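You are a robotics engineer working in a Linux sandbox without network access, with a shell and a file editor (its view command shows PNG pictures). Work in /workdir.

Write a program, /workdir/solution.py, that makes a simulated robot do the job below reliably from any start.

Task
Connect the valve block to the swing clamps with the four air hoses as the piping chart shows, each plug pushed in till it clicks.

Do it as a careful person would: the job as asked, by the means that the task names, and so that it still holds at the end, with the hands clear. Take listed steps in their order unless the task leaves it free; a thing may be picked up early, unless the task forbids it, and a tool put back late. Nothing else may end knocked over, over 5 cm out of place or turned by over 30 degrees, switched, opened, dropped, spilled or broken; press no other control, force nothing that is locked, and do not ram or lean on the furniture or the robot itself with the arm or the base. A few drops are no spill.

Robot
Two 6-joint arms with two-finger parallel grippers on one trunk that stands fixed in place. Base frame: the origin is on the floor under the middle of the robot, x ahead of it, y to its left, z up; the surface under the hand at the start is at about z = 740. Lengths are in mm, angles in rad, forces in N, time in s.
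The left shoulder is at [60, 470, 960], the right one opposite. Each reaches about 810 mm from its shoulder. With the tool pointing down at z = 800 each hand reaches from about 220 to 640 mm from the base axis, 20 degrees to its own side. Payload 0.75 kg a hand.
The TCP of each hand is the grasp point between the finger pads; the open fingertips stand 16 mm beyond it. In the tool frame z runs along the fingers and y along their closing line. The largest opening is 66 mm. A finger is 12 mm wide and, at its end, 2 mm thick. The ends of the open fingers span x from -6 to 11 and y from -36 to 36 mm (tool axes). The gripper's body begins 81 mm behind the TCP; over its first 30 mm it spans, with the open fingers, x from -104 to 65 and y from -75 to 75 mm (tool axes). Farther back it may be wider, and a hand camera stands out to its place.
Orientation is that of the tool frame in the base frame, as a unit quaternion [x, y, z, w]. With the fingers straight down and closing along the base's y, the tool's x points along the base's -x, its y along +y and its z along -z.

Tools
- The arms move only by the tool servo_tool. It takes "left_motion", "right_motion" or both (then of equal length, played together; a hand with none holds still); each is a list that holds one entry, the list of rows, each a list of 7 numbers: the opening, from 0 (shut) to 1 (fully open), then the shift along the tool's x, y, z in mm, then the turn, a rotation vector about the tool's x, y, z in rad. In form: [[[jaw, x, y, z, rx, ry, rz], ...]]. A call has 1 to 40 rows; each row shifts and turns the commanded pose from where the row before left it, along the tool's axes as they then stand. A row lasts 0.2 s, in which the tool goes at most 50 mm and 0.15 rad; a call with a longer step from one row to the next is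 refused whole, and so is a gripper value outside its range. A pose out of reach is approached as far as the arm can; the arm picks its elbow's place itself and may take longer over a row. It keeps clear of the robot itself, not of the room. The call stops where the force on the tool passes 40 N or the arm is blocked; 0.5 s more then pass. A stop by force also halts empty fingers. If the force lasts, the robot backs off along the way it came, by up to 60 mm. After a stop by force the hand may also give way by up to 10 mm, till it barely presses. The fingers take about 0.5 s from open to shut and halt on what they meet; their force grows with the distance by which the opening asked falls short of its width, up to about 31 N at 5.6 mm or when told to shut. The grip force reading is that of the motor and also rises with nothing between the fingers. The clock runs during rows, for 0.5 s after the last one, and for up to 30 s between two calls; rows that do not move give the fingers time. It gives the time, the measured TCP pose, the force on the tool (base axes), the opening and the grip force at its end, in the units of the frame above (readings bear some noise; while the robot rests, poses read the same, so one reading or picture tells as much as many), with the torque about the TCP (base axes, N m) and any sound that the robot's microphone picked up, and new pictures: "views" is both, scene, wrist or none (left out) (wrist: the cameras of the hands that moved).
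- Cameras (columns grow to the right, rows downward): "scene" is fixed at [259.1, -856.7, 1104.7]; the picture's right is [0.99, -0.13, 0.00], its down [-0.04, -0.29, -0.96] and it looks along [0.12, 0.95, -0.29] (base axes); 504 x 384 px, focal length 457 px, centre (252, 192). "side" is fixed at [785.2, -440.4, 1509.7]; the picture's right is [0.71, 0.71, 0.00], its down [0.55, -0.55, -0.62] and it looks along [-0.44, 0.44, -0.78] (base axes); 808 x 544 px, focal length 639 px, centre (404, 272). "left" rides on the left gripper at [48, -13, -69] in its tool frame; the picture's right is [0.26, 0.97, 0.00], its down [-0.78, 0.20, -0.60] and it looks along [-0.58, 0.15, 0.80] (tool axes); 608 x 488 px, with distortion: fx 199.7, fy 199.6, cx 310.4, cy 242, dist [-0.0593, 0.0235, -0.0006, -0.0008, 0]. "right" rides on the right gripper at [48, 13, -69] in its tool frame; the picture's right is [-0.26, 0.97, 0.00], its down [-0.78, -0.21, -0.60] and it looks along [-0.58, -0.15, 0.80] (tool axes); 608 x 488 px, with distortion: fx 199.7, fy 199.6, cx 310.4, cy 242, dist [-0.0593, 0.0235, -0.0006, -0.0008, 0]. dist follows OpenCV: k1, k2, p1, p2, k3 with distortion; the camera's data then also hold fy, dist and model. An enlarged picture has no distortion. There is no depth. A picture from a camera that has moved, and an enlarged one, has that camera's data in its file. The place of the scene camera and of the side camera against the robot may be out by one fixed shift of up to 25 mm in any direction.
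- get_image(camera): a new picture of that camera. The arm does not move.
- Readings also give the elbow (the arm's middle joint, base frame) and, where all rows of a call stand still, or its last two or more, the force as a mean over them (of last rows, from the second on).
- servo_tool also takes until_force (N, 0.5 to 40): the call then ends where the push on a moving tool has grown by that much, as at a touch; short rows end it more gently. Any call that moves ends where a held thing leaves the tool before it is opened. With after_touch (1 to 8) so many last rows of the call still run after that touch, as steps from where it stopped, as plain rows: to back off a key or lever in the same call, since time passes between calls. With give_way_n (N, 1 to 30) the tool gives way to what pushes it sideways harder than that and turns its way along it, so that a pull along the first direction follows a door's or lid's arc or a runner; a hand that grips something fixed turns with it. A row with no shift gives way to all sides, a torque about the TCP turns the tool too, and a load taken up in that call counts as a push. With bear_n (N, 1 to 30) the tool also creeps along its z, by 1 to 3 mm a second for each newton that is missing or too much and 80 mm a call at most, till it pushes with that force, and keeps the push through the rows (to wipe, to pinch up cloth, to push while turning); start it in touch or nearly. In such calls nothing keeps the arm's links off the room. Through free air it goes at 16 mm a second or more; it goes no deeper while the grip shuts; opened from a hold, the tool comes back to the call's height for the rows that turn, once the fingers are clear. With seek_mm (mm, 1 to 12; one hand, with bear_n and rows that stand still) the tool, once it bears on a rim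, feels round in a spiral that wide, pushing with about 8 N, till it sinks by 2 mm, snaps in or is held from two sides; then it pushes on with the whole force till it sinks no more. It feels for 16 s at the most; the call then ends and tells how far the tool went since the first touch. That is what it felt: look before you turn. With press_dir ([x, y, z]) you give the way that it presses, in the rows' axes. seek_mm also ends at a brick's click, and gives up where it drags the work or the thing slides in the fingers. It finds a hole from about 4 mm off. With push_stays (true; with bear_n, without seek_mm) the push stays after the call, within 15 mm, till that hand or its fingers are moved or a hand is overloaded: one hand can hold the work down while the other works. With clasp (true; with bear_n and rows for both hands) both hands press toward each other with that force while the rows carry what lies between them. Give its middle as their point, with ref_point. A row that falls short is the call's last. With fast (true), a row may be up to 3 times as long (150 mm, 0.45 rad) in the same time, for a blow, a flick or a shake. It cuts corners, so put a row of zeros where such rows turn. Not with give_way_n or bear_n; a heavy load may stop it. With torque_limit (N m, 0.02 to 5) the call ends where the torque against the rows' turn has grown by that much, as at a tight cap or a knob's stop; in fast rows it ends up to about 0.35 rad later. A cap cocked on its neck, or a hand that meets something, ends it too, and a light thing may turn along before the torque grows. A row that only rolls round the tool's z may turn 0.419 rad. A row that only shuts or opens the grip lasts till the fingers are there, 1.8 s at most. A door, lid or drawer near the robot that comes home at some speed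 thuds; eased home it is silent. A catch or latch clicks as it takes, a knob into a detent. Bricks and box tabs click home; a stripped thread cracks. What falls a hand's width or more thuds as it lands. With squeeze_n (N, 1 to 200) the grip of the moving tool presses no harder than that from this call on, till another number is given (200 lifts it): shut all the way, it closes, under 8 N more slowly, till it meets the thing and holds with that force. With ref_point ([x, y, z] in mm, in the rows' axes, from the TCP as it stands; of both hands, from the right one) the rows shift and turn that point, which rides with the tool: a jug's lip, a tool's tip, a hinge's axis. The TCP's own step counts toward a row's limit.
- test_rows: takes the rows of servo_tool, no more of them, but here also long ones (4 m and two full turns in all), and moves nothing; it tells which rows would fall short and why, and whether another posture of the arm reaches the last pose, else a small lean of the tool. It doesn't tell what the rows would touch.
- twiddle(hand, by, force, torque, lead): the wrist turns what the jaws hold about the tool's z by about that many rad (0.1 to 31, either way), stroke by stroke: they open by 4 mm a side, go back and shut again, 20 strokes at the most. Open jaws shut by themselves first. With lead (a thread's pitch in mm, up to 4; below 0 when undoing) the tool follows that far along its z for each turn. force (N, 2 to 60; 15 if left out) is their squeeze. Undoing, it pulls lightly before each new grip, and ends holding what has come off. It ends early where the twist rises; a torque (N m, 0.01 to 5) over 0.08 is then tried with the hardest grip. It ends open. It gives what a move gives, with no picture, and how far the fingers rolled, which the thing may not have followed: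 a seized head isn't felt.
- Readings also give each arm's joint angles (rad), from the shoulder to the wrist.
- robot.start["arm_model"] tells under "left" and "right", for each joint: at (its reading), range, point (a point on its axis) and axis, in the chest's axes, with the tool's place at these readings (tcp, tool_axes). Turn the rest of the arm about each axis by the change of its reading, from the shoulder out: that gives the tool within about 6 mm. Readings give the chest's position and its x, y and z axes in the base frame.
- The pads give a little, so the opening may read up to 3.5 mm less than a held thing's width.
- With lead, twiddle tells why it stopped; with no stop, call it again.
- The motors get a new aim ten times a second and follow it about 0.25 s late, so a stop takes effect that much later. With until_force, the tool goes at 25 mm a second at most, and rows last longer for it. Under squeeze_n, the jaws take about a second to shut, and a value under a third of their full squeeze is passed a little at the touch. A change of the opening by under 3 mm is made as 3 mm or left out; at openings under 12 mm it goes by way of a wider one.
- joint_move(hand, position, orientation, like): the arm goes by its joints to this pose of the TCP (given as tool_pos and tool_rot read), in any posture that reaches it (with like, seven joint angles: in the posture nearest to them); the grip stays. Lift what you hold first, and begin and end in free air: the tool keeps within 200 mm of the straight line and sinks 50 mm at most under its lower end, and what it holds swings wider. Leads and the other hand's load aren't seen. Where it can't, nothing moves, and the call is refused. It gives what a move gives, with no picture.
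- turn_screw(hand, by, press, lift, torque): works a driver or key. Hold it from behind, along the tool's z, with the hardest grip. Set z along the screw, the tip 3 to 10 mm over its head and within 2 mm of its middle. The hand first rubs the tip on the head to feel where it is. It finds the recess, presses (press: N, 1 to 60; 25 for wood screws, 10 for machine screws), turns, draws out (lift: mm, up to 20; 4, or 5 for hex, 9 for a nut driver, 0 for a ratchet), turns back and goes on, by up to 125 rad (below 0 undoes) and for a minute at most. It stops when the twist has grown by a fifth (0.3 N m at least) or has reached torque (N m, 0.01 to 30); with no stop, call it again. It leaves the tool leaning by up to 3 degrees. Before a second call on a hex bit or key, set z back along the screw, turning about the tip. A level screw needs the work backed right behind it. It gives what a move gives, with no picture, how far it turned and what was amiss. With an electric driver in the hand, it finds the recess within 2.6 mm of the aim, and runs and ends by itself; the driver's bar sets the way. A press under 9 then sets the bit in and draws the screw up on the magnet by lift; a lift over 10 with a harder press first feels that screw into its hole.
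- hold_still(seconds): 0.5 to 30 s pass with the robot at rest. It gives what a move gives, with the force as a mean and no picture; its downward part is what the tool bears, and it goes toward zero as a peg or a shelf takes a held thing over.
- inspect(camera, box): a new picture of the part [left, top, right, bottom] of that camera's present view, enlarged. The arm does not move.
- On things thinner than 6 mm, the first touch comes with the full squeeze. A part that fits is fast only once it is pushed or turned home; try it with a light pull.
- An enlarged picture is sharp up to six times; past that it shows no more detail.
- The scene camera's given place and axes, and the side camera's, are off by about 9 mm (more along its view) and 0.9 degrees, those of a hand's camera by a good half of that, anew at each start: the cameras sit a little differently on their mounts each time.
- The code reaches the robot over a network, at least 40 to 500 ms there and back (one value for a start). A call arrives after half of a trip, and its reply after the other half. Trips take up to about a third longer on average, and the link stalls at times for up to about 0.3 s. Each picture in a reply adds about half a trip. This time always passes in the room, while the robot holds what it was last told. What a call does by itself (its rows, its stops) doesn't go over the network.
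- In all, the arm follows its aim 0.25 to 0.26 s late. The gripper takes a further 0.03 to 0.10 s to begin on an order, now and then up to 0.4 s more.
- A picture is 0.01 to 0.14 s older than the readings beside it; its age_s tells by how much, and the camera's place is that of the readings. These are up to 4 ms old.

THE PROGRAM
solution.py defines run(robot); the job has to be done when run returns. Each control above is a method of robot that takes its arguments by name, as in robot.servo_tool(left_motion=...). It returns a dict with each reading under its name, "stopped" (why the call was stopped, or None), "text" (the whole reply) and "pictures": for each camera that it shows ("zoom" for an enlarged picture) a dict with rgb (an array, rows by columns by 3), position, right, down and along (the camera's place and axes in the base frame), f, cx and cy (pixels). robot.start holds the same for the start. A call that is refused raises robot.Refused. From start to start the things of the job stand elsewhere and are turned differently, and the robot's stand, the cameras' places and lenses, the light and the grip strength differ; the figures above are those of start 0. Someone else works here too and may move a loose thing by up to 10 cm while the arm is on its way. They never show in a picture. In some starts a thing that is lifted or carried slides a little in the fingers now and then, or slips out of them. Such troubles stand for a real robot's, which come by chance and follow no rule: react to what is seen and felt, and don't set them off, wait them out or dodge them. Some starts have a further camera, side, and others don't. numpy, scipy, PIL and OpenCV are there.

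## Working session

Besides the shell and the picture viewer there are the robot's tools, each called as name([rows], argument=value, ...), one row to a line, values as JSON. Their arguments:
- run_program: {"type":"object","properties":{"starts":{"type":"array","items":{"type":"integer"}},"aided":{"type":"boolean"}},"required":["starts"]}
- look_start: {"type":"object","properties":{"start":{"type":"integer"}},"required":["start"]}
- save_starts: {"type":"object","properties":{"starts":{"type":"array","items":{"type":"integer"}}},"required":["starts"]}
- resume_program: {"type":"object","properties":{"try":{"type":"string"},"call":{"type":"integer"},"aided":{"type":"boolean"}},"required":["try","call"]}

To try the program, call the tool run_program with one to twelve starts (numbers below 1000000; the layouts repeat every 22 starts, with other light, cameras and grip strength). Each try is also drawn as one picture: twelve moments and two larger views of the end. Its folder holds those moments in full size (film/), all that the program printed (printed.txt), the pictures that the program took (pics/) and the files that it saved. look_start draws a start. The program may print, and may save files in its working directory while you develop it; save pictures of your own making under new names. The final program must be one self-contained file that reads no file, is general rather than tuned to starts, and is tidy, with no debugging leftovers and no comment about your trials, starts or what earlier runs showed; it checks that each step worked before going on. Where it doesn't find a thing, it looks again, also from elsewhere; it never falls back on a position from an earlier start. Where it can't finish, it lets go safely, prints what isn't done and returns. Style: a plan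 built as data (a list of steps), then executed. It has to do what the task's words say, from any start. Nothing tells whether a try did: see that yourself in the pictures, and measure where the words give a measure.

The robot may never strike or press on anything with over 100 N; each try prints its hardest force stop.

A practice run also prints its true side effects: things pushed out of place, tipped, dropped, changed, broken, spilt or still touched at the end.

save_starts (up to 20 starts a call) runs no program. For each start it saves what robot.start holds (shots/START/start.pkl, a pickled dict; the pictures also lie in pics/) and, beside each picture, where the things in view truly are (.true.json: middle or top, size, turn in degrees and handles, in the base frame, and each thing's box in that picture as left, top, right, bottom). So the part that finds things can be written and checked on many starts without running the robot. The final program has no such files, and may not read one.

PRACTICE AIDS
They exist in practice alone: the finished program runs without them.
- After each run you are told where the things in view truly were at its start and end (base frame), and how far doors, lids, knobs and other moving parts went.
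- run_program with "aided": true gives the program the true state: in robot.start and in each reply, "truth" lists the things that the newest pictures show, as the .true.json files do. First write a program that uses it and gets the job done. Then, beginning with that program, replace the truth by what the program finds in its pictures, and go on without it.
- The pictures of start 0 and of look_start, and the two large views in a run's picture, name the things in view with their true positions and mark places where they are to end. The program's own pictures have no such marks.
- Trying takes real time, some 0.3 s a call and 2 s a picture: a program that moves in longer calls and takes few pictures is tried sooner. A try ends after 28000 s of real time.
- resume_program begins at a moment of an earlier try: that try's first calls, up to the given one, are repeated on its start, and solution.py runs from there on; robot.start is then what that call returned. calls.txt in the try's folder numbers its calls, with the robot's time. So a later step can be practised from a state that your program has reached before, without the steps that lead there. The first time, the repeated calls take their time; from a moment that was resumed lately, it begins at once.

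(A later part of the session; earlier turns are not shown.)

```bash
cd /workdir; cat dev/src/b_vision.py
```

```text
# ---------------------------------------------------------------- pictures

class View:
    """An enlarged picture with its camera's pose; the bare table has brightness 1 in it."""

    def __init__(self, picture, pos, rot, white):
        self.pos, self.rot, self.focal = pos, rot, picture["f"]
        self.centre = np.array([picture["cx"], picture["cy"]]) - 0.5
        self.image = cv2.GaussianBlur(picture["rgb"].astype(np.float32), (0, 0), 0.8) / np.float32(white)
        self.hidden = np.zeros(self.image.shape[:2], np.uint8)

    def project(self, points):
        local = (points - self.pos) @ self.rot
        return local[..., :2] / np.maximum(local[..., 2:], 1e-3) * self.focal + self.centre

    def rays(self, pixels):
        flat = (pixels - self.centre) / self.focal
        return unit(np.concatenate([flat, np.ones_like(flat[..., :1])], -1) @ self.rot.T)

    def hide(self, points):
        """Mark what lies behind the convex body with these corners."""
        corners = np.clip(self.project(points), -2e4, 2e4).astype(np.int32)
        cv2.fillConvexPoly(self.hidden, cv2.convexHull(corners), 1)

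    def shows(self, pixels):
        return sample(1 - self.hidden, pixels) > 0


def sample(image, pixels):
    """The image's values at an array of pixel positions, zero outside it."""
    maps = np.clip(pixels, -1e4, 1e4).astype(np.float32).reshape(len(pixels), -1, 2)
    values = cv2.remap(image, maps[..., 0], maps[..., 1], cv2.INTER_LINEAR)
    return values.reshape(pixels.shape[:-1] + image.shape[2:])


def paints(image):
    """Soft masks: anything from brass to yellow, then each of COLOURS."""
    hue, saturation, value = cv2.split(cv2.cvtColor(image + np.float32(0.03), cv2.COLOR_RGB2HSV))
    painted = ramp(saturation, 0.25, 0.42) * ramp(value, 0.15, 0.25)

    def band(a, b, c, d):
        return ramp(hue, a, b) * ramp(hue, d, c)

    masks = [band(18, 26, 62, 72), ramp(np.abs(hue - 180), 158, 166), band(39, 45, 62, 72),
             band(85, 100, 165, 180), band(195, 205, 240, 255)]
    return (np.dstack(masks) * painted[..., None]).astype(np.float32)


# An outline is an array with a row for each sample of an edge: its point, its tangent, the
# outward direction, the change of colour outward (zeros: any change) and a weight.
BRIGHTER, OFF_BRASS, NONE = (3, 3, 3), (-6, -4, 10), (0, 0, 0)


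def straight_edge(a, b, count, outward=NONE, change=NONE, weight=1.0):
    points = a + np.outer((np.arange(count) + 0.5) / count, b - a)
    return np.c_[points, np.tile([*unit(b - a), *outward, *change, weight], (count, 1))]


def round_edge(x, radius, change=NONE):
    outward = about(X, np.linspace(0, 2 * np.pi, 60, endpoint=False)) @ Y
    return np.c_[x * X + radius * outward, np.cross(X, outward), outward, np.tile([*change, 1], (60, 1))]


def finger_corners(opening, side, length):
    """The corners of a finger's end and of its section so far behind, from the fingertip point."""
    end = np.array([[5, opening / 2 + 1.3, 0], [5, opening / 2, 0], [-5, opening / 2, 0]])
    behind = end[[0, 2]] + length * np.array([[0.24, 0.35, -1], [-0.15, 0, -1]])
    return np.vstack([behind[0], end, behind[1]]) * [1, side, 1]


def finger_outline(opening):
    edges = []
    for side in (-1, 1):
        a, b, c, d, e = finger_corners(opening, side, 14)
        edges += [straight_edge(a, b, 16, X, BRIGHTER), straight_edge(b, c, 2, X, BRIGHTER),
                  straight_edge(c, d, 14, -side * Y, BRIGHTER), straight_edge(d, e, 12, -side * Y, BRIGHTER, 0.5)]
    return np.vstack(edges)


def plug_outline(eye):
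    """The hexagon's edges that face the eye. The origin is its shoulder; x runs to the nipple."""
    corners = HEX_RADIUS * about(X, np.arange(6) * np.pi / 3) @ Y
    facing = unit(corners + np.roll(corners, -1, 0)) @ eye > 7.0
    back, edges = -HEX_LENGTH * X, []
    for k, (a, b) in enumerate(zip(corners, np.roll(corners, -1, 0))):
        if facing[k] and facing[k - 1]:
            edges.append(straight_edge(a + back, a, 20, weight=0.5))
        elif facing[k] or facing[k - 1]:
            edges.append(straight_edge(a + back, a, 20, a, OFF_BRASS))
        if facing[k]:
            edges += [straight_edge(a, b, 8, X, OFF_BRASS), straight_edge(a + back, b + back, 6, weight=0.7)]
    return np.vstack(edges)


def port_outline(eye):
    """A port's bore, its face and the bevel behind that. The origin is the mouth; x runs inward."""
    bevel = round_edge(1.2, COLLAR_RADIUS)
    return np.vstack([round_edge(-0.2, BORE_RADIUS, BRIGHTER), round_edge(0, FACE_RADIUS),
                      bevel[bevel[:, 6:9] @ unit(eye * [0, 1, 1]) > 0.3]])


Fit = namedtuple("Fit", "pos rot support share")


def fit_outline(view, outline, pos, rot, doubt, reaches, start=None):
    """Shift and turn a part until its outline lies on the picture's edges.

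    outline(eye) gives the part's edges, pos and rot its expected pose, doubt the spread of that
    pose in the part's own axes, and reaches how many pixels each round searches across an edge.
    """
    doubt, state = np.asarray(doubt, float), np.zeros(6)
    if start is not None:
        state = np.r_[(start[0] - pos) @ rot, rotvec_of(rot.T @ start[1])] / doubt

    def pose(s):
        return pos + rot @ (s * doubt)[:3], rot @ turn((s * doubt)[3:])

    def drawn(points, s):
        origin, axes = pose(s)
        return view.project(points @ axes.T + origin)

    for reach in reaches:
        origin, axes = pose(state)
        edges = outline((view.pos - origin) @ axes)
        points, change = edges[:, :3], edges[:, 9:12]
        pixels = drawn(points, state)
        along = unit(drawn(points + 0.1 * edges[:, 3:6], state) - pixels)
        across = along[:, ::-1] * [-1, 1]
        across[((drawn(points + 0.1 * edges[:, 6:9], state) - pixels) * across).sum(1) < 0] *= -1
        offsets = np.arange(-reach - 1, reach + 2)
        patch = lattice(np.arange(-reach - 2, reach + 3), np.arange(-2, 3))
        profile = sample(view.image, pixels[:, None, None] + patch[..., :1] * across[:, None, None]
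                         + patch[..., 1:] * along[:, None, None]).mean(2)
        slope = profile[:, 2:] - profile[:, :-2]
        slope = np.where(change.any(1)[:, None], np.einsum("ijk,ik->ij", slope, change), 10 * norm(slope))
        peak = 1 + np.argmax((slope * np.exp(-0.35 * (offsets / reach) ** 2))[:, 1:-1], 1)
        before, top, after = (slope[np.arange(len(peak)), peak + k] for k in (-1, 0, 1))
        fine = np.clip(0.5 * (before - after) / np.minimum(before - 2 * top + after, -1e-9), -0.5, 0.5)
        found = pixels + (offsets[peak] + fine)[:, None] * across
        weight = edges[:, 12] * view.shows(pixels)
        trust = weight * np.clip(top, 0, 1) * (top >= np.maximum(before, after))

        def misses(s):
            return ((drawn(points, s) - found) * across).sum(1)

        for tightening in (2.0, 2.8, 3.6, 4.4):
            miss, scale = misses(state), max(1.0, reach / tightening)
            slopes = np.stack([(misses(state + 0.01 * e) - miss) / 0.01 for e in np.eye(6)], 1)
            weighted = slopes.T * trust / (scale + miss ** 2 / scale) ** 2
            state = state - np.linalg.solve(weighted @ slopes + np.eye(6), weighted @ miss + state)
    support = trust[np.abs(misses(state)) < 1.5].sum()
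    return Fit(*pose(state), support, support / max(weight.sum(), 1.0))


def find_fingers(view, opening):
    """Where the open fingers lie in a view that is given in the hand's own axes."""
    edges = finger_outline(opening)
    across = np.arange(-18, 18.1, 1.2)
    shifts = lattice(across, across, np.arange(-24, 24.1, 1.5)).reshape(-1, 3) @ view.rot.T
    points, outward = shifts[:, None] + edges[::3, :3], edges[::3, 6:9]
    light = np.minimum(view.image.mean(2), 0.7)
    contrast = sample(light, view.project(points + outward)) - sample(light, view.project(points - outward))
    return fit_outline(view, lambda eye: edges, np.zeros(3), np.eye(3), [8, 8, 8, 0.01, 0.005, 0.01],
                       [6, 4, 4, 3], start=(shifts[np.argmax(contrast.mean(1))], np.eye(3)))


def find_bores(view, low, high, height, step=1.0):
    """Dark bores in bright collars that face the robot, as rows of x, y, z and contrast."""
    points = lattice(np.arange(low[0], high[0], step), np.arange(low[1], high[1], step), [height])[:, :, 0]
    light = np.log(view.image.mean(2) + 0.05)
    pixels = view.project(points)
    sideways, upward = view.project(points + Y) - pixels, view.project(points + Z) - pixels

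    def ring(radius, count):
        return np.array([sample(light, pixels + radius * (np.cos(a) * sideways + np.sin(a) * upward))
                         for a in np.arange(count) * 2 * np.pi / count])

    bore, collar = ring(2.2, 6), ring(6.6, 10)
    contrast = (collar.min(0) - bore.max(0)) * view.shows(pixels)
    centring = ((collar.mean(0) - ring(3.2, 8).mean(0)) * (contrast > 0.25)).astype(np.float32)
    peaks = (centring > 0) & (centring == cv2.dilate(centring, np.ones((int(25 / step) | 1,) * 2)))
    return np.c_[points[peaks], contrast[peaks]]


def find_plug(view, pos, rot):
    """The pose of a held plug that is expected about here; it may have rolled or slid."""
    fits = []
    for slid in (0, -6, 6):
        for roll, widest in ((0, 3), (0, 0), (20, 0), (40, 0)):
            fits.append(fit_outline(view, plug_outline, pos + slid * rot[:, 0], rot @ about(X, np.radians(roll)),
                                    [5, 3, 3, 0.3, 0.15, 0.1], [30, 20, 12, 8, 6, 4, 3, 3][widest:]))
        best = max(fits, key=lambda fit: fit.support)
        if best.share > 0.75:
            break
    drawn(view, plug_outline, best) #DBG
    return best


def find_port(view, expected, axes):
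    """The mouth of the port that is expected about here; None if it isn't seen."""
    bores = find_bores(view, expected[:2] - 17, expected[:2] + 17, expected[2], 0.5)
    bore, spread = bores[bores[:, 3].argmax(), :3] if len(bores) else expected, [4, 4, 0.1, 1e-4, 0.03, 0.03]
    bore = fit_outline(view, lambda eye: round_edge(0, 4.5, BRIGHTER), bore, axes, spread, [12, 8, 5, 3]).pos
    fits = [fit_outline(view, port_outline, bore + depth * unit(view.pos - bore), axes, [3, 3, 3, *spread[3:]], [5, 4, 3, 3])
            for depth in (-6, -3, 0, 3, 6)]
    best = max(fits, key=lambda fit: fit.support)
    drawn(view, port_outline, best) #DBG
    return best if best.support > 35 and best.share > 0.5 else None


def bare_nipple(view, shoulder):
    """The gap between a plug's shoulder and its port, from where the brass nut behind the port's collar begins."""
    depths, top = np.arange(7, 32, 0.25), COLLAR_RADIUS * unit((view.pos - shoulder) * [0, 1, 1])
    points = shoulder + np.multiply.outer(depths, X)[:, None] + about(X, np.linspace(-0.5, 0.5, 9)) @ top
    brass = paints(sample(view.image, view.project(points)))[..., 0].mean(1) > 0.5
    return depths[brass.argmax() if brass.any() else -1] - COLLAR_LENGTH


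def name_bores(bores):
    """Tell by their spacing which of the bores is which port."""
    offsets, best, named = np.array(list(PORTS.values())), 0.0, {}
    bores = bores[np.argsort(-bores[:, 1])]
    for a, b in itertools.combinations(bores[:, :2], 2):
        for i, j in itertools.combinations(offsets, 2):
            along = (b - a) / (j - i)
            if 0.8 < along[1] < 1.25 and abs(along[0]) < 0.45:
                gaps = norm((a + np.outer(offsets - i, along))[:, None] - bores[:, :2])
                score = ramp(gaps.min(1), 12, 2).sum() - abs(along[1] - 1)
                if score > best:
                    best = score
                    named = {name: bores[gap.argmin(), :3] for name, gap in zip(PORTS, gaps) if gap.min() < 10}
    return named if len(named) >= 4 else {}


Find = namedtuple("Find", "pos heading colour score")  # of a plug, pos is its hexagon's middle


class TopView:
    """The paints of a view, laid out on a level plane at a pixel to the mm."""

    def __init__(self, view, middle, half):
        self.points = middle + lattice(np.arange(-half[0], half[0]), np.arange(-half[1], half[1]), [0])[:, :, 0]
        pixels = view.project(self.points)
        masks = paints(sample(view.image, pixels))
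        self.masks = cv2.blur(np.dstack([masks, masks.max(2)]), (2, 2), anchor=(0, 0))
        self.shown = view.shows(pixels)

    def scan(self, seeds, parts, rate, headings, least, apart):
        """Lay a pattern of parts on each seed at each heading and keep the finds that rate best.

        rate takes each part's mean masks and gives a score for each of COLOURS.
        """
        seeds = np.argwhere(seeds & self.shown)
        if not len(seeds):
            return []
        scores = []
        for axes in about(Z, np.radians(headings))[:, :2, :2]:
            places = (seeds[:, None] - 0.5 + part.reshape(-1, 2) @ axes.T for part in parts)
            scores.append(rate(*(sample(self.masks, place[..., ::-1]).mean(1) for place in places)))
        scores, finds = np.stack(scores, 1), []
        for i in np.argsort(-scores.max((1, 2))):
            pos, (heading, colour) = self.points[tuple(seeds[i])], divmod(scores[i].argmax(), len(COLOURS))
            if scores[i].max() > least and all(norm(pos - find.pos) > apart for find in finds):
                finds.append(Find(pos, wrapped(headings[heading]), COLOURS[colour], scores[i].max()))
        return finds

    def plugs(self, step=2):
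        """Brass bodies with a bare nipple ahead and a coloured boot behind, the clearest first."""
        def rate(body, flanks, nipple, boot):
            shape = body[:, 0] ** 2 * (1 - 0.8 * flanks[:, 0]) * (1 - nipple[:, 0]) * (1 - 0.6 * nipple[:, 5])
            return shape[:, None] * boot[:, 1:5]

        seeds = np.zeros_like(self.shown)
        seeds[::step, ::step] = cv2.blur(self.masks[..., 0], (11, 11))[::step, ::step] > 0.55
        parts = [lattice([-10, -6, -2, 2, 6, 10], [-5.5, -2, 2, 5.5]), lattice([-8, -4, 0, 4, 8], [-10.5, 10.5]),
                 lattice([14.5, 17, 20, 23, 26], [-5, -2, 2, 5]), lattice([-14.5, -17, -19.5], [-2.5, 0, 2.5])]
        return self.scan(seeds, parts, rate, np.arange(0, 360, 4), 0.25, 15)

    def hems_in(self, plug):
        """Whether another plug lies where a finger would come down beside this one."""
        def spots(find, along, across):
            return find.pos + lattice(along, across, [0]).reshape(-1, 3) @ about(Z, np.radians(find.heading)).T

        fingers = spots(plug, [-7, -3, 1], [-13, 13])[:, None]
        return any(norm(fingers - spots(other, np.arange(-14, 15, 4), [0])).min() < 6
                   for other in self.plugs() if other.score > 0.45 and other.colour != plug.colour)

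    def hose(self, colour):
        """Places where a hose runs straight with room for a finger on each side, the freest first."""
        def rate(core, flanks, zone):
            free = ramp(flanks[:, 5:], 0.35, 0) * ramp(zone[:, 5:] - zone[:, 1:5], 0.15, 0.03)
            return core[:, 1:5] * free * [colour == other for other in COLOURS]

        parts = [lattice(np.arange(-9, 10, 3), across) for across in ([-1.5, 1.5], [-12, -9, -6, 6, 9, 12], np.arange(-12, 13, 3))]
        return self.scan(self.masks[..., 1 + COLOURS.index(colour)] > 0.8, parts, rate, np.arange(0, 180, 6), 0.4, 8)

    def clutter(self, pos):
        """The share of the table round a point that hoses and plugs cover."""
        near = (norm(self.points[..., :2] - pos[:2]) < 32) & self.shown
        return (self.masks[near, 5].sum() + 20) / (near.sum() + 200)


def glyph(ink):
    """A character's ink, cut to its box, scaled to a square and made ready for comparing."""
    x, y, width, height = cv2.boundingRect(ink)
    square = cv2.resize(ink[y:y + height, x:x + width].astype(np.float32), (24, 24), interpolation=cv2.INTER_AREA)
    square = cv2.GaussianBlur(square, (0, 0), 1.5).ravel()
    return unit(square - square.mean() + 1e-6)


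def read_labels(crops, names):
    """Share the names out among pictures of ringed characters; None unless the reading is clear."""
    samples = []
    for crop in crops:
        dark = crop < (np.percentile(crop, 3) + np.percentile(crop, 80)) / 2
        dark &= norm(lattice(*[np.linspace(-1, 1, len(crop))] * 2)) < 0.66
        count, labels, stats, _ = cv2.connectedComponentsWithStats(dark.astype(np.uint8))
        if count < 2:
            return None
        samples.append(glyph((labels == 1 + stats[1:, cv2.CC_STAT_AREA].argmax()).astype(np.uint8)))
    printed = [[glyph(cv2.putText(np.zeros((120, 120), np.uint8), name, (15, 100), font, 3, 1, 10)) for name in names]
               for font in (cv2.FONT_HERSHEY_SIMPLEX, cv2.FONT_HERSHEY_COMPLEX)]
    likeness = np.einsum("ik,fjk->fij", samples, printed).max(0)
    ranked = sorted(itertools.permutations(range(4)), key=lambda order: -likeness[range(4), order].sum())
    best, second = (likeness[range(4), order] for order in ranked[:2])
    return [names[i] for i in ranked[0]] if best.min() > 0.4 and best.sum() - second.sum() > 0.2 else None


def read_chart(view, beyond):
    """The chart's rows as (valve port, colour, clamp port), or None. It stands past x = beyond."""
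    rays = view.rays(lattice(*map(np.arange, view.hidden.shape))[..., ::-1])
    behind = view.pos[2] + rays[..., 2] / np.maximum(rays[..., 0], 1e-6) * (beyond - view.pos[0]) > TABLE
    bars = []
    for colour, mask in zip(COLOURS, np.moveaxis(paints(view.image)[..., 1:], -1, 0)):
        count, labels, stats, _ = cv2.connectedComponentsWithStats(((mask > 0.5) & behind).astype(np.uint8))
        lines = []
        for label in 1 + np.flatnonzero(stats[1:, cv2.CC_STAT_AREA] > 150):
            pixels = np.argwhere(labels == label)[:, ::-1]
            _, spread, (along, _) = np.linalg.svd(pixels - pixels.mean(0), full_matrices=False)
            if spread[0] > 8 * spread[1] and abs(along[0]) > 0.7:
                run = (pixels - pixels.mean(0)) @ along * np.sign(along[0])
                lines.append((spread[0], pixels[run < run.min() + 3].mean(0), pixels[run > run.max() - 3].mean(0)))
        if not lines:
            return None
        bars.append((colour, *max(lines, key=lambda line: line[0])[1:]))
    bars.sort(key=lambda bar: bar[1][1] + bar[2][1])
    ends = lattice(np.arange(4.0), [0, CHART_BAR])[..., ::-1]
    warp, _ = cv2.findHomography(ends.reshape(-1, 2), np.array([bar[1:] for bar in bars]).reshape(-1, 2))
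    if warp is None:
        return None
    patch = lattice(*[np.linspace(-0.5, 0.5, 80)] * 2)[..., ::-1]
    sides = []
    for side, names in enumerate((VALVE_PORTS, CLAMP_PORTS)):
        centres = ends[:, side] + [CHART_RING * (2 * side - 1), 0]
        sides.append(read_labels([sample(view.image, cv2.perspectiveTransform(patch + centre, warp)).mean(2)
                                  for centre in centres], names))
    return list(zip(sides[0], [bar[0] for bar in bars], sides[1])) if all(sides) else None
```

```bash
cd /workdir; cat dev/src/c_arm.py dev/src/d_plan.py
```

```text
# ---------------------------------------------------------------- the arms

class Arm:
    """One arm with its hand and camera. Its poses are corrected for the joints' zero errors."""

    def __init__(self, robot, side):
        self.robot, self.side, self.sign = robot, side, 1 if side == "left" else -1
        model = robot.start["arm_model"][side]
        shoulder, elbow, wrist = np.array(model["point"])[[1, 3, 5]]
        self.shoulder = shoulder + robot.start["chest position"]
        self.upper, self.fore = norm(elbow - shoulder), norm(wrist - elbow)
        self.hand = norm(model["tcp"] - wrist) * Z + FINGERTIP
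        self.zero_error, self.lead, self.load = np.zeros(6), np.zeros(6), np.zeros(6)
        self.heading, self.jaw, self.clicks = 180.0 * self.sign, FULL_OPENING, 0
        self.take(robot.start)
        self.command = self.read_pose
        self.lens = robot.start["pictures"][side]
        pos, rot = self.read_pose
        self.mount = ((self.lens["position"] - pos) @ rot,
                      turn(rotvec_of(rot.T @ np.c_[self.lens["right"], self.lens["down"], self.lens["along"]])))
        self.white = np.ones(3)

    def joints(self, pos, rot):
        """Swing, dip, elbow bend and the three wrist angles that give a fingertip pose."""
        reach = pos - rot @ self.hand - self.shoulder
        span, swing = norm(reach), np.arctan2(reach[..., 1], reach[..., 0])
        bend = np.arccos(np.clip((span ** 2 - self.upper ** 2 - self.fore ** 2) / (2 * self.upper * self.fore), -1, 1))
        dip = -np.arcsin(reach[..., 2] / span) - np.arctan2(np.sin(bend), self.upper / self.fore + np.cos(bend))
        wrist = np.swapaxes(about(Z, swing) @ about(Y, dip + bend + np.pi / 2), -1, -2) @ rot
        return np.stack([swing, dip, bend, np.arctan2(wrist[..., 1, 2], wrist[..., 0, 2]),
                         np.arccos(np.clip(wrist[..., 2, 2], -1, 1)), np.arctan2(wrist[..., 2, 1], -wrist[..., 2, 0])], -1)

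    def pose(self, joints):
        swing, dip, bend, twist, tilt, spin = np.moveaxis(joints, -1, 0)
        upper = about(Z, swing) @ about(Y, dip + np.pi / 2)
        fore = upper @ about(Y, bend)
        rot = fore @ about(Z, twist) @ about(Y, tilt) @ about(Z, spin)
        return self.shoulder + self.upper * upper[..., 2] + self.fore * fore[..., 2] + rot @ self.hand, rot

    def readings_for(self, path):
        return self.joints(path[:, :3], attitude(path)) - self.zero_error

    def joint_room(self, path):
        """How far, in rad, the joints stay from their limits along a path; below 0 it can't be done."""
        joints = self.readings_for(path)
        if np.abs(np.diff(joints, axis=0)).max(initial=0) > 0.9:
            return -1.0
        return np.minimum(joints - JOINT_LOW, JOINT_HIGH - joints).min()

    def take(self, reply):
        rot = Rotation.from_quat(reply[self.side + "_tool_rot"]).as_matrix()
        self.read_pose = (reply[self.side + "_tool_pos"] + rot @ FINGERTIP, rot)
        self.reading = self.joints(*self.read_pose)
        self.opening, self.force = reply[self.side + "_grip_width"], np.array(reply[self.side + "_ft_force"])
        self.locate()

    def locate(self):
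        self.pos, self.rot = self.pose(self.reading + self.zero_error)
        self.stance = stance_of(self.pos, self.rot, self.heading)

    def rows_through(self, poses, step, swing=0.145):
        """servo_tool rows that take the commanded pose through these fingertip poses."""
        rows, (pos, rot) = [], self.command
        tcp = pos - rot @ FINGERTIP
        for pos, goal in poses:
            shift, rotation = pos - goal @ FINGERTIP - tcp, rotvec_of(rot.T @ goal)
            count = int(max(norm(shift) / step, norm(rotation) / swing)) + 1
            for _ in range(count):
                rows.append([self.jaw / FULL_OPENING, *(shift @ rot / count).tolist(), *(rotation / count).tolist()])
                rot = rot @ turn(rotation / count)
            tcp = tcp + shift
        return rows

    def can_follow(self, stances):
        """Whether the arm can go through these stances, by its joints and by the robot's own test."""
        stances = [self.stance, *stances]
        if self.joint_room(trace(stances)) < min(0.0, self.joint_room(self.stance[None])) - 0.03:
            return False
        path = trace(stances, 150.0, 20.0)[:40]
        rows = self.rows_through(map(self.pose, self.readings_for(path)), 1000.0, 3.0)
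        try:
            return "every row is in reach" in self.robot.test_rows(**{self.side + "_motion": [rows]})
        except self.robot.Refused:
            return False

    def start_afresh(self):
        """Take it that the robot now holds the pose that the hand has got to."""
        self.command, self.lead, self.load = self.read_pose, np.zeros(6), np.zeros(6)

    def play(self, rows):
        """Run the rows and rest for a moment. Tells whether they ran to their end."""
        rows = rows + [[self.jaw / FULL_OPENING] + [0.0] * 6]
        for first in range(0, len(rows), 40):
            try:
                reply = self.robot.servo_tool(**{self.side + "_motion": [rows[first:first + 40]]})
            except self.robot.Refused:
                reply = None
            else:
                self.take(reply)
                self.clicks += any(sound in str(reply.get("heard")) for sound in ("snap", "click"))
            if reply is None or reply["stopped"]:
                self.start_afresh()
                return False
        return True

    def move(self, *stances, step=40.0, force=NONE, learn=1.0):
        """Go through the stances, allowing for the joints' sag and play, and end pushing with force.

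        learn is the share of the remaining error that is put down to sag; 0 where the hand touches.
        """
        path = trace([self.stance, *stances], max(step, 10.0))
        goals = self.readings_for(path)
        slack = np.clip((self.joints(*self.command) - self.reading - self.lead - self.load) / JOINT_PLAY, -1, 1)
        pos, _ = self.pose(goals[-1] + np.vstack([np.zeros(6), 1e-4 * np.eye(6)]))
        self.load = (pos[1:] - pos[0]) / 1e-4 @ np.asarray(force) / JOINT_STIFFNESS
        commands, moved = [], np.zeros(6)
        for goal, travel in zip(goals, np.diff(goals, axis=0, prepend=[self.reading])):
            share = ramp(np.abs(travel), 0, 1e-3)
            slack, moved = slack + share * (np.sign(travel) - slack), np.maximum(moved, share)
            commands.append(self.pose(goal + self.lead + self.load + slack * JOINT_PLAY))
        rows = self.rows_through(commands, step + 9 * (step > 9))
        self.command, self.heading = commands[-1], path[-1, 3]
        if not self.play(rows):
            return False
        asked, felt = np.cross(self.pos - self.shoulder, [force, -self.force])[:, 2]
        gave_up = abs(asked) > SWING_TORQUE / 2 and felt / asked < 0.4
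        if gave_up or norm(self.pos - path[-1, :3]) > 25:
            note('   !! afresh', gave_up, self.stance - path[-1]) #DBG
            self.start_afresh()
            return False
        self.lead += learn * moved * np.clip(goals[-1] - self.reading, -0.03, 0.03)
        return True

    def bearable(self, force):
        """This force, turned along the arm as far as needed to spare the weak swing joint; its x stays."""
        lever = self.pos - self.shoulder
        torque = np.cross(lever, force)[2]
        return force - (torque - np.clip(torque, -SWING_TORQUE, SWING_TORQUE)) / lever[0] * Y

    def go(self, *stances, **options):
        if not self.move(*stances, **options):
            raise Setback(f"the {self.side} arm was stopped on its way")

    def grip(self, opening):
        self.jaw = opening
        self.play([[opening / FULL_OPENING] + [0.0] * 6] * 2)

    def look(self, points):
        """An enlarged picture of the part of the hand camera's view in which these points lie."""
        pos, rot = self.pos + self.rot @ self.mount[0], self.rot @ self.mount[1]
        local = (np.reshape(points, (-1, 3)) - pos) @ rot
        flat = local[:, :2] / np.maximum(local[:, 2:], 0.4 * norm(local)[:, None])
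        radius = norm(flat)[:, None] ** 2
        flat = flat * (1 + radius * np.polyval(self.lens["dist"][1::-1], np.minimum(radius, 2.5)))
        size = np.array(self.lens["rgb"].shape[1::-1])
        pixels = np.clip(flat * self.lens["f"] + [self.lens["cx"], self.lens["cy"]], 0, size)
        half = size / 2 * max(1 / 6, *np.ptp(pixels, axis=0) / size)
        middle = np.clip((pixels.min(0) + pixels.max(0)) / 2, half, size - half)
        box = np.r_[middle - half, middle + half].round().astype(int).tolist()
        try:
            view = View(self.robot.inspect(camera=self.side, box=box)["pictures"]["zoom"], pos, rot, self.white)
        except self.robot.Refused:
            raise Setback(f"the {self.side} camera gives no picture") from None
        for side in (-1, 1):
            corners = finger_corners(self.opening - 0.6, side, 40) + 0.3 * unit([1, 0, 1])
            view.hide(np.vstack([corners, corners[0] - 20 * X]) @ self.rot.T + self.pos)
        return view

    def calibrate_camera(self):
        """Measure the table's colour and the camera's place from a picture of the open fingers."""
        self.white = np.ones(3)
        view = self.look(self.pos + lattice([-25, 50], [-55, 55], [0]).reshape(-1, 3) @ self.rot.T)
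        lit = view.image.reshape(-1, 3)
        self.white = np.median(lit[lit.mean(1) > 0.6 * np.percentile(lit.mean(1), 85)], 0)
        view.image /= np.float32(self.white)
        view.hidden[:] = 0
        view.pos, view.rot = self.mount
        fit = find_fingers(view, self.opening)
        if fit.share > 0.7:
            self.mount = ((view.pos - fit.pos) @ fit.rot, fit.rot.T @ view.rot)
        return fit.share
# ---------------------------------------------------------------- where the hands can go

HAND_POINTS = np.vstack([lattice(*spans).reshape(-1, 3) for spans in (
    *[(*np.outer([5 + 0.28 * min(h, 62), 13 + 0.39 * min(h, 62)], [-1, 0, 1]), [-h]) for h in (0, 10, 20, 30, 40, 50, 62, 80)],
    ((-24, 23), (-77, -40, 40, 77), (-97, -151)), ((25, 50, 75), (-36, 0, 36), (-78, -120)),
    ((-106, -60), (-27, 27), (-124, -147, -170)), ((-45, 45), (-45, 45), (-240,)))])
HOLD = np.array([-3.0, 0.0, -4.5])  # the fingertip point, from the middle of a held plug's hexagon
HOVERS, STAND_OFFS = (70.0, 28.0, 10.0), (45.0, 22.0, 8.0)
HALF_IN = 9.5  # how deep a nipple goes before the latch resists
BOOT = 15.0  # how far behind the usual hold the fingers close on the hose's boot
HOSE_CURVE = np.array([(-20, 0), (-45, 0), (-70, 0), (-100, 10), (-130, 40), (-150, 85), (-155, 140)])  # from a port, y inward

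Grasp = namedtuple("Grasp", "heading pitch roll")
Transfer = namedtuple("Transfer", "cost arm hold grasp route")


def holding(pos, grasp, above=0.0):
    """The stance that holds the plug or hose at this point, or hovers above it."""
    axes = about(Z, np.radians(grasp.heading)) @ about(X, np.radians(grasp.roll))
    return np.r_[pos + axes @ (HOLD + above * Z), grasp]


def side_of(port):
    """1 for the valve block's ports on the left, -1 for the clamps' on the right."""
    return 1 if port in VALVE_PORTS else -1


def cheapest(options):
    """Of tuples that begin with a cost, the possible ones in order."""
    return sorted((option for option in options if option[0] < np.inf), key=lambda option: option[0])


class PortRow:
    """The row of ports and what stands round it."""

    def __init__(self, origin, yaw=0.0):
        self.origin, self.heading, self.axes = origin, np.degrees(yaw), about(Z, yaw)
        self.plugged = set()

    def point(self, offset):
        return self.origin + np.asarray(offset, float) @ self.axes.T

    def offset(self, points):
        return (points - self.origin) @ self.axes

    def from_edge(self, find):
        """How far from the table's front edge something lies."""
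        return self.offset(find.pos)[0] - TABLE_EDGE

    def port(self, name, gap=0.0):
        return self.point([-gap, PORTS[name], 0])

    def clearance(self, path):
        """The least room between the hand and the fixed things along a path."""
        points = path[:, None, :3] + np.einsum("nij,kj->nki", attitude(path), HAND_POINTS)
        sleeves = [[(-40 * (name in self.plugged), y - 9, -9), (22, y + 9, 9)] for name, y in PORTS.items()]
        low, high = np.moveaxis(np.vstack([OBSTACLES, sleeves])[:, :, None, None], 1, 0)
        offsets = self.offset(points)
        return min(np.maximum(low - offsets, offsets - high).max(-1).min(), (points - STAND).max(-1).min())

    def cover(self, port, pos):
        """How likely a hose in this port is to lie over a point."""
        curve = HOSE_CURVE * [1, -side_of(port)] + [0, PORTS[port]]
        return ramp(norm(curve - self.offset(pos)[:2]).min(), 55, 28)

    def strain(self, arm, stances):
        """A cost for how near a path comes to the joints' limits and to things; inf if it can't be done."""
        path = np.vstack([stances[0], trace(stances, 25.0)])
        room = arm.joint_room(path)
        clearance = self.clearance(path) if room > 0 else -np.inf
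        return np.inf if clearance <= -1 else 8 * ramp(room, 0.25, 0) ** 2 + 10 * ramp(clearance, 7, -1) ** 2

    def lifted(self, stance):
        """How a hand takes a plug off the table: a little up, out from under the ports, and then higher."""
        depth = self.offset(stance[:3])[0]
        return [shifted(stance, self.axes @ [min(0.0, limit - depth), 0, rise])
                for limit, rise in ((np.inf, 12), (-60, 25), (-100, 75))]

    def grasps(self, arm, find, pitch, rolls=(0, 10, -10, 20, -20)):
        """The ways in which an arm can take something off the table at this pitch, the best first."""
        options = []
        for roll in rolls:
            grasp = Grasp(wrapped(find.heading - 130 * arm.sign) + 130 * arm.sign, pitch, roll)
            stance = holding(find.pos, grasp)
            cost = self.strain(arm, [holding(find.pos, grasp, HOVERS[0]), stance, *self.lifted(stance)])
            options.append((cost + 1.5 * (roll / 10) ** 2, grasp))
        return cheapest(options)

    def approaches(self, arm, port, pitch):
        """The ways in which an arm can push a plug into a port at this pitch, the best first."""
        options, lever = [], abs(self.port(port)[1] - arm.shoulder[1])
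        for roll in range(-40, 41, 10):
            before, home = (holding(self.port(port, gap + HEX_LENGTH / 2), Grasp(self.heading, pitch, roll))
                            for gap in (STAND_OFFS[0] + NIPPLE_LENGTH, -2))
            cost = self.strain(arm, [before, home]) + (roll / 25) ** 2 + 4 * ramp(lever, 420, 620)
            options.append((cost, [shifted(before, 30 * Z - 20 * X), before, home]))
        return cheapest(options)

    def transfers(self, arms, plug, port):
        """The ways in which one arm can take a plug from the table to a port, the best first."""
        options = []
        for arm, pitch in itertools.product(arms, (20, 25, 30, 35, 40)):
            for (pick_cost, grasp), (push_cost, approach) in itertools.product(
                    self.grasps(arm, plug, pitch)[:2], self.approaches(arm, port, pitch)[:2]):
                route = [*self.lifted(holding(plug.pos, grasp)), *approach]
                cost = pick_cost + push_cost + ((pitch - 31) / 7) ** 2 + self.strain(arm, route[2:4]) / 4
                if abs(grasp.heading - self.heading) < 200:
                    options.append(Transfer(cost, arm, plug, grasp, route))
        return cheapest(options)

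    def places(self, arms, plug, port, top, anchor):
        """Better places for a plug to lie, as (cost, shift, turn). anchor is its hose's other port, if plugged."""
        pushes = [(arm, options[0][0]) for arm in arms if (options := self.approaches(arm, port, 30))]
        ideal = self.point([-130, 100 if port in VALVE_PORTS else -440, 0])
        options = []
        for x, y in itertools.product((-190, -150, -110, -70), self.offset(plug.pos)[1] + np.arange(-160, 161, 40)):
            shift = (self.point([x, y, 0]) - plug.pos) * [1, 1, 0]
            if norm(shift) < 35 or not -580 < y < 200 or anchor and norm(plug.pos + shift - self.port(anchor)) > HOSE_SPAN:
                continue
            backward = max(0.0, -shift @ about(Z, np.radians(plug.heading))[:, 0])
            effort = (norm(shift) / 70 + backward / 50 + 25 * top.clutter(plug.pos + shift)
                      + 6 * max(self.cover(name, plug.pos + shift) for name in PORTS if name != port))
            for swing in (0, -35, 35, -70, 70):
                moved = plug._replace(pos=plug.pos + 0.85 * shift, heading=plug.heading + 0.75 * swing)
                costs = [push + cost for arm, push in pushes for cost, grasp in self.grasps(arm, moved, 30, [0])
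                         if abs(grasp.heading - self.heading) < 200]
                options.append((min([*costs, 20 + norm(moved.pos - ideal) / 15]) + effort + (swing / 50) ** 2, shift, swing))
        return cheapest(options)

    def takings(self, arm, holds, plug):
        """The best ways for an arm to take hold of a plug or its hose, as (cost, hold, grasp)."""
        options = []
        for hold, flip, pitch in itertools.product(holds, (0, 180), (0, 20, 40)):
            for slant in (0,) if hold is plug else (0, -35, 35):
                turned = hold._replace(heading=hold.heading + flip + slant)
                effort = norm(hold.pos - plug.pos) / 12 + 8 * (1 - hold.score) + abs(pitch - 15) / 20 + abs(slant) / 15
                options += [(cost + effort, hold, grasp) for cost, grasp in self.grasps(arm, turned, pitch, (0, 14, -14))]
        return cheapest(options)[:8]

    def drags(self, arms, holds, plug, places):
        """The ways in which one arm can bring a plug to one of the places, held itself or by its hose."""
        options = []
        for arm in arms:
            for cost, hold, grasp in self.takings(arm, holds, plug):
                for place_cost, shift, swing in places:
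                    end = holding(plug.pos + shift + about(Z, np.radians(swing)) @ (hold.pos - plug.pos),
                                  grasp._replace(heading=grasp.heading + swing), 3)
                    route = [*self.lifted(holding(hold.pos, grasp))[:2], shifted(end, 20 * Z), end]
                    strain = self.strain(arm, [*route, shifted(end, 60 * Z)])
                    if strain < np.inf:
                        options.append(Transfer(cost + place_cost + strain / 2, arm, hold, grasp, route))
                        break
        return cheapest(options)

    def pressings(self, arms, port):
        """The ways in which an arm can get behind a plug that sits in a port, the best first."""
        boot = Find(self.port(port, NIPPLE_LENGTH - HALF_IN + HEX_LENGTH / 2 + BOOT), self.heading, None, 1.0)
        return cheapest(Transfer(cost, arm, boot, Grasp(*approach[-1][3:]), approach[-1:])
                        for arm, pitch in itertools.product(arms, (30, 25))
                        for cost, approach in self.approaches(arm, port, pitch)[:2])

    def hindrance(self, port, plugs):
        """How much speaks against doing this port next: its hose would cover loose plugs that are still to come.

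        It speaks for it if its own plug lies close under the ports or near the table's edge.
        """
        covered = sum(self.cover(port, plug.pos) for name, plug in plugs.items() if name != port)
        return covered - 0.3 * ramp(self.offset(plugs[port].pos)[0], -70, -10) - 0.7 * ramp(self.from_edge(plugs[port]), 55, 30)


def adjust(arms, sightings, origin):
    """Find the joints' zero errors and the port row that best explain where the bores were seen."""
    def misses(state):
        errors, axis = dict(zip(arms, state[:12].reshape(2, 6))), about(Z, state[15]) @ Y
        parts = [state[:12] / np.tile(JOINT_DOUBT, 2), [state[14] - TABLE - PORT_HEIGHT, state[15] / 0.005]]
        for arm, reading, names, rays in sightings:
            pos, rot = arm.pose(reading + errors[arm])
            ports = state[12:15] + np.outer([PORTS[name] for name in names], axis)
            parts += [np.cross((ports - pos) @ rot - arm.mount[0], rays).ravel() / 0.7, (pos - arm.pose(reading)[0]) / 12]
        return np.concatenate(parts)

    state = least_squares(misses, np.r_[np.zeros(12), origin, 0], loss="soft_l1", x_scale=[0.01] * 12 + [1, 1, 1, 0.01]).x
    for arm, error in zip(arms, state[:12].reshape(2, 6)):
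        arm.zero_error = error
        arm.locate()
    return PortRow(state[12:15], state[15])
```

```bash
cd /workdir; cat dev/src/e_insert.py; cat dev/shim.py
```

```text
# ---------------------------------------------------------------- plugging in

PLUG_WIDTHS, BOOT_WIDTHS, HOSE_WIDTHS = (11.0, 15.8), (7.5, 11.0), (1.5, 7.5)
AIM_OFFSET = 1.0 * Z
SEARCH_PATTERN = [(0, 0), (0, 0), (0, 1.8), (0, -1.8), (1.8, 0), (-1.8, 0), (0, 3.2), (0, -3.2)]
# Under a steady push the plug is rocked free: by forces along y and z, and by tilts toward y and z
ROCKING = [(0, -1, 0, 0), (0, 4, 0, 0), (0, 0, 0, 3), (0, 0, 0, -3), (0, 6, 0, 0), (0, -3, 0, 0), (0, 0, 3, 0),
           (0, 0, -3, 0), (4, 0, 0, 0), (-4, 0, 0, 0)]


class Insertion:
    """Steers a plug into a port by the hand's camera, and pushes it home."""

    def __init__(self, arm, row, port, nominal, behind=0.0):
        self.arm, self.port, self.nominal = arm, port, nominal
        self.bore, self.axes = row.port(port), row.axes
        rot = attitude(np.r_[0, 0, 0, 0, nominal[4], 0]).T
        self.held = Fit(rot @ ((HEX_LENGTH / 2 + behind) * X - HOLD), rot, 0, 0)

    def nipple(self):
        """The nipple's tip in the hand's axes."""
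        return self.held.pos + NIPPLE_LENGTH * self.held.rot[:, 0]

    def tip(self):
        """The nipple's tip from the port's mouth; x is its depth."""
        return (self.arm.pos + self.arm.rot @ self.nipple() - self.bore) @ self.axes

    def steer(self, tip, force=NONE, tilt=(0, 0), **options):
        """Bring the tip to this place, with the plug in line with the port. Tells whether the arm ran freely."""
        rot = attitude(self.nominal)
        rot = turn(np.cross(rot @ self.held.rot[:, 0], unit(self.axes @ [1, *np.radians(tilt)]))) @ rot
        stance = stance_of(self.bore + self.axes @ tip - rot @ self.nipple(), rot, self.nominal[3])
        free = self.arm.move(stance, force=self.arm.bearable(self.axes @ force), **options)
        note(' steer', np.array(tip), force, tilt, self.tip(), self.arm.clicks, free, self.arm.force) #DBG
        if self.arm.opening < BOOT_WIDTHS[0]:
            raise Setback("the plug has slipped out of the fingers")
        return free

    def measure(self):
        """Find the plug in the fingers, and the port, in one picture."""
        arm = self.arm
        pos, rot = arm.pos + arm.rot @ self.held.pos, arm.rot @ self.held.rot
        tag('insert') #DBG
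        view = arm.look(np.vstack([box_around(pos - 10 * rot[:, 0], 17), box_around(self.bore, 14)]))
        plug, port = find_plug(view, pos, rot), find_port(view, self.bore - AIM_OFFSET, self.axes)
        if plug.share < 0.4:
            raise Setback("the plug sits askew in the fingers")
        self.held = plug._replace(pos=(plug.pos - arm.pos) @ arm.rot, rot=arm.rot.T @ plug.rot)
        held = self.held; note('held', held.pos, 'pitch %.1f yaw %.1f' % (np.degrees(np.arctan2(held.rot[2, 0], held.rot[0, 0])), np.degrees(held.rot[1, 0])), 'share %.2f' % held.share, 'w', arm.opening, self.tip()) #DBG
        note('bore', port and port.pos, port and port.pos + AIM_OFFSET - self.bore, port and 'share %.2f' % port.share) #DBG
        if port:
            self.bore = port.pos + AIM_OFFSET

    def enter(self):
        """Home in on the bore and feel the nipple into it."""
        self.measure()
        for gap in STAND_OFFS[1:]:
            self.steer(-gap * X, step=gap / 2)
            self.measure()
        for miss in SEARCH_PATTERN:
            self.steer(-6 * X, step=3, learn=0.5)
            self.measure()
            for depth in (-3.5, -1):
                self.steer([depth, *miss], step=2, learn=0.3)
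            for depth, force in ((2.5, 3), (5, 7)):
                self.steer([depth, *miss], force * X, step=2, learn=0)
            note('in 5', self.tip()) #DBG
            if self.tip()[0] > 3:
                self.steer(self.tip() + X, 13 * X - Z, step=8, learn=0)
            if self.tip()[0] > HALF_IN - 3:
                return
            self.steer([-4, *self.tip()[1:]], step=4, learn=0)
        self.steer(-20 * X, step=6, learn=0)
        raise Setback(f"the plug does not find its way into port {self.port}")

    def push(self, rising, steady, slipping=np.inf):
        """Push with the rising forces, rock the plug under the steady ones, and tell whether it has clicked home.

        Past the depth given as slipping, only the fingers move.
        """
        clicks = self.arm.clicks
        for force, (y, z, *tilt) in [*itertools.product(rising, ROCKING[:1]), *itertools.product(steady, ROCKING)]:
            free = self.steer(self.tip() + X, (force, y, z), tilt, step=8, learn=0)
            note('push', (force, y, z, *tilt)) #DBG
            if self.arm.clicks > clicks or not free or self.tip()[0] > slipping:
                break
        self.steer(self.tip(), 2 * X, step=8, learn=0)
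        return self.arm.clicks > clicks and self.holds()

    def holds(self):
        """Try the plug with a light pull, and press it to its stop again."""
        depth = self.tip()[0]
        self.steer(self.tip() - X, -2 * X, step=5, learn=0)
        drawn_out = depth - self.tip()[0]
        self.steer(self.tip() + X, 15 * X, step=5, learn=0)
        self.steer(self.tip(), 2 * X, step=5, learn=0)
        note('pull %.1f' % drawn_out) #DBG
        tag('seated'); self.arm.look(box_around(self.bore - 10 * X, 20)) #DBG
        return drawn_out < 2.5

    def push_by_hexagon(self):
        """Tells whether the plug is home; else it sits half in the port and takes more force than the grip gives."""
        return self.push([18], [20, 21.5], NIPPLE_LENGTH + 1)

    def get_behind(self):
        """Close the fingers behind the hexagon of the plug in the port, where they can't slip. Tells whether they did."""
        shoulder, sightings = self.axes[:, 0] * (HALF_IN - NIPPLE_LENGTH) - AIM_OFFSET, []
        for above in (28, 12, 0):
            self.steer((HALF_IN - 2) * X + above * about(X, np.radians(self.nominal[5])) @ Z, step=8, learn=0.7)
            tag('behind') #DBG
            plug = find_plug(self.arm.look(box_around(self.bore - 18 * X, 26)), self.bore + shoulder, self.axes)
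            note('behind', plug.pos - shoulder - self.bore, 'share %.2f' % plug.share) #DBG
            if plug.share < 0.5:
                return False
            sightings.append(plug.pos - shoulder)
            self.bore = np.median(sightings, 0)
        self.steer((HALF_IN - 2) * X, step=3, learn=0.5)
        self.arm.grip(0.0)
        note('width', self.arm.opening) #DBG
        return BOOT_WIDTHS[0] < self.arm.opening < PLUG_WIDTHS[1]


# ======== development shim
import pickle, time, traceback
np.set_printoptions(precision=1, suppress=True, linewidth=220, legacy='1.25')
REPLIES=open('replies.txt','w'); LOG=[]; TAG=['']; DBG=open('dbg.txt','w'); CLOCK=[0,0]
def tag(t): TAG[0]=t
def note(*a): snapshot(); print('[%d c%d p%d]'%(CLOCK[0],CLOCK[1],len(LOG)-1),*a,file=DBG,flush=True)
def drawn(view,outline,fit):
    e=outline((view.pos-fit.pos)@fit.rot); LOG[view.n].setdefault('marks',[]).append(view.project(e[:,:3]@fit.rot.T+fit.pos))
_look=Arm.look
def _look2(self,points):
    v=_look(self,points)
    pic=dict(self.robot.last['pictures']['zoom']); pic['rgb']=cv2.imencode('.jpg',pic['rgb'],[1,97,cv2.IMWRITE_JPEG_SAMPLING_FACTOR,cv2.IMWRITE_JPEG_SAMPLING_FACTOR_444])[1]
    v.n=len(LOG)
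    LOG.append(dict(tag=TAG[0],side=self.side,pic=pic,pos=v.pos,rot=v.rot,white=self.white,reading=self.reading,zero=self.zero_error.copy(),mount=self.mount,opening=self.opening,hand=(self.pos,self.rot),call=CLOCK[1]))
    return v
Arm.look=_look2
class Spy:
    def __init__(s,r): s.r=r; s.start=r.start; s.Refused=r.Refused
    def __getattr__(s,n):
        def f(**k):
            s.last=d=getattr(s.r,n)(**k); CLOCK[0]=d.get('t',CLOCK[0]) or CLOCK[0]; CLOCK[1]+=1
            print('c%d'%CLOCK[1],n,d.get('text','').replace('\n',' | '),file=REPLIES,flush=True)
            if d.get('stopped') or d.get('heard'): note('   !!',d.get('stopped'),d.get('heard'))
            if n=='test_rows' and 'every row is in reach' not in d: note('   test:',d['text'][:230].replace('\n',' '))
            return d
        return f
JOB=[]; STATES={}; RESUME=None
import copy
def snapshot():
    if JOB:
        j=JOB[0]
        STATES[CLOCK[1]]=copy.deepcopy(dict(arms=[{k:v for k,v in vars(a).items() if k not in('robot','lens')} for a in j.arms],row=j.row and vars(j.row),parked=[a in j.parked for a in j.arms],
            rest={k:v for k,v in vars(j).items() if k not in("arms","row","parked") and not callable(v)}))
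_init=Job.__init__
def _init2(self,robot):
    JOB.append(self)
    if not RESUME: return _init(self,robot)
    st=pickle.load(open('/workdir/runs/%s/states.pkl'%RESUME[0],'rb')); robot.start=st['start']; _init(self,robot); s=st[RESUME[1]]; CLOCK[1]=RESUME[1]
    for a,d in zip(self.arms,s['arms']): vars(a).update(d)
    self.row=PortRow(np.zeros(3)); vars(self.row).update(s['row']); self.parked={a for a,p in zip(self.arms,s['parked']) if p}; vars(self).update(s['rest'])
    self.measure_cameras=self.find_ports=self.study_chart=lambda:None
Job.__init__=_init2
EXPERIMENT=None; T0=time.time()
_run=run
def run(robot):
    spy=Spy(robot)
    try: EXPERIMENT(Job(spy)) if EXPERIMENT else _run(spy)
    except Exception: note(traceback.format_exc()); raise
    finally:
        note('cpu',time.process_time(),'wall',time.time()-T0)
        pickle.dump(LOG,open('log.pkl','wb')); STATES['start']=dict(spy.start); pickle.dump(STATES,open('states.pkl','wb'))
```

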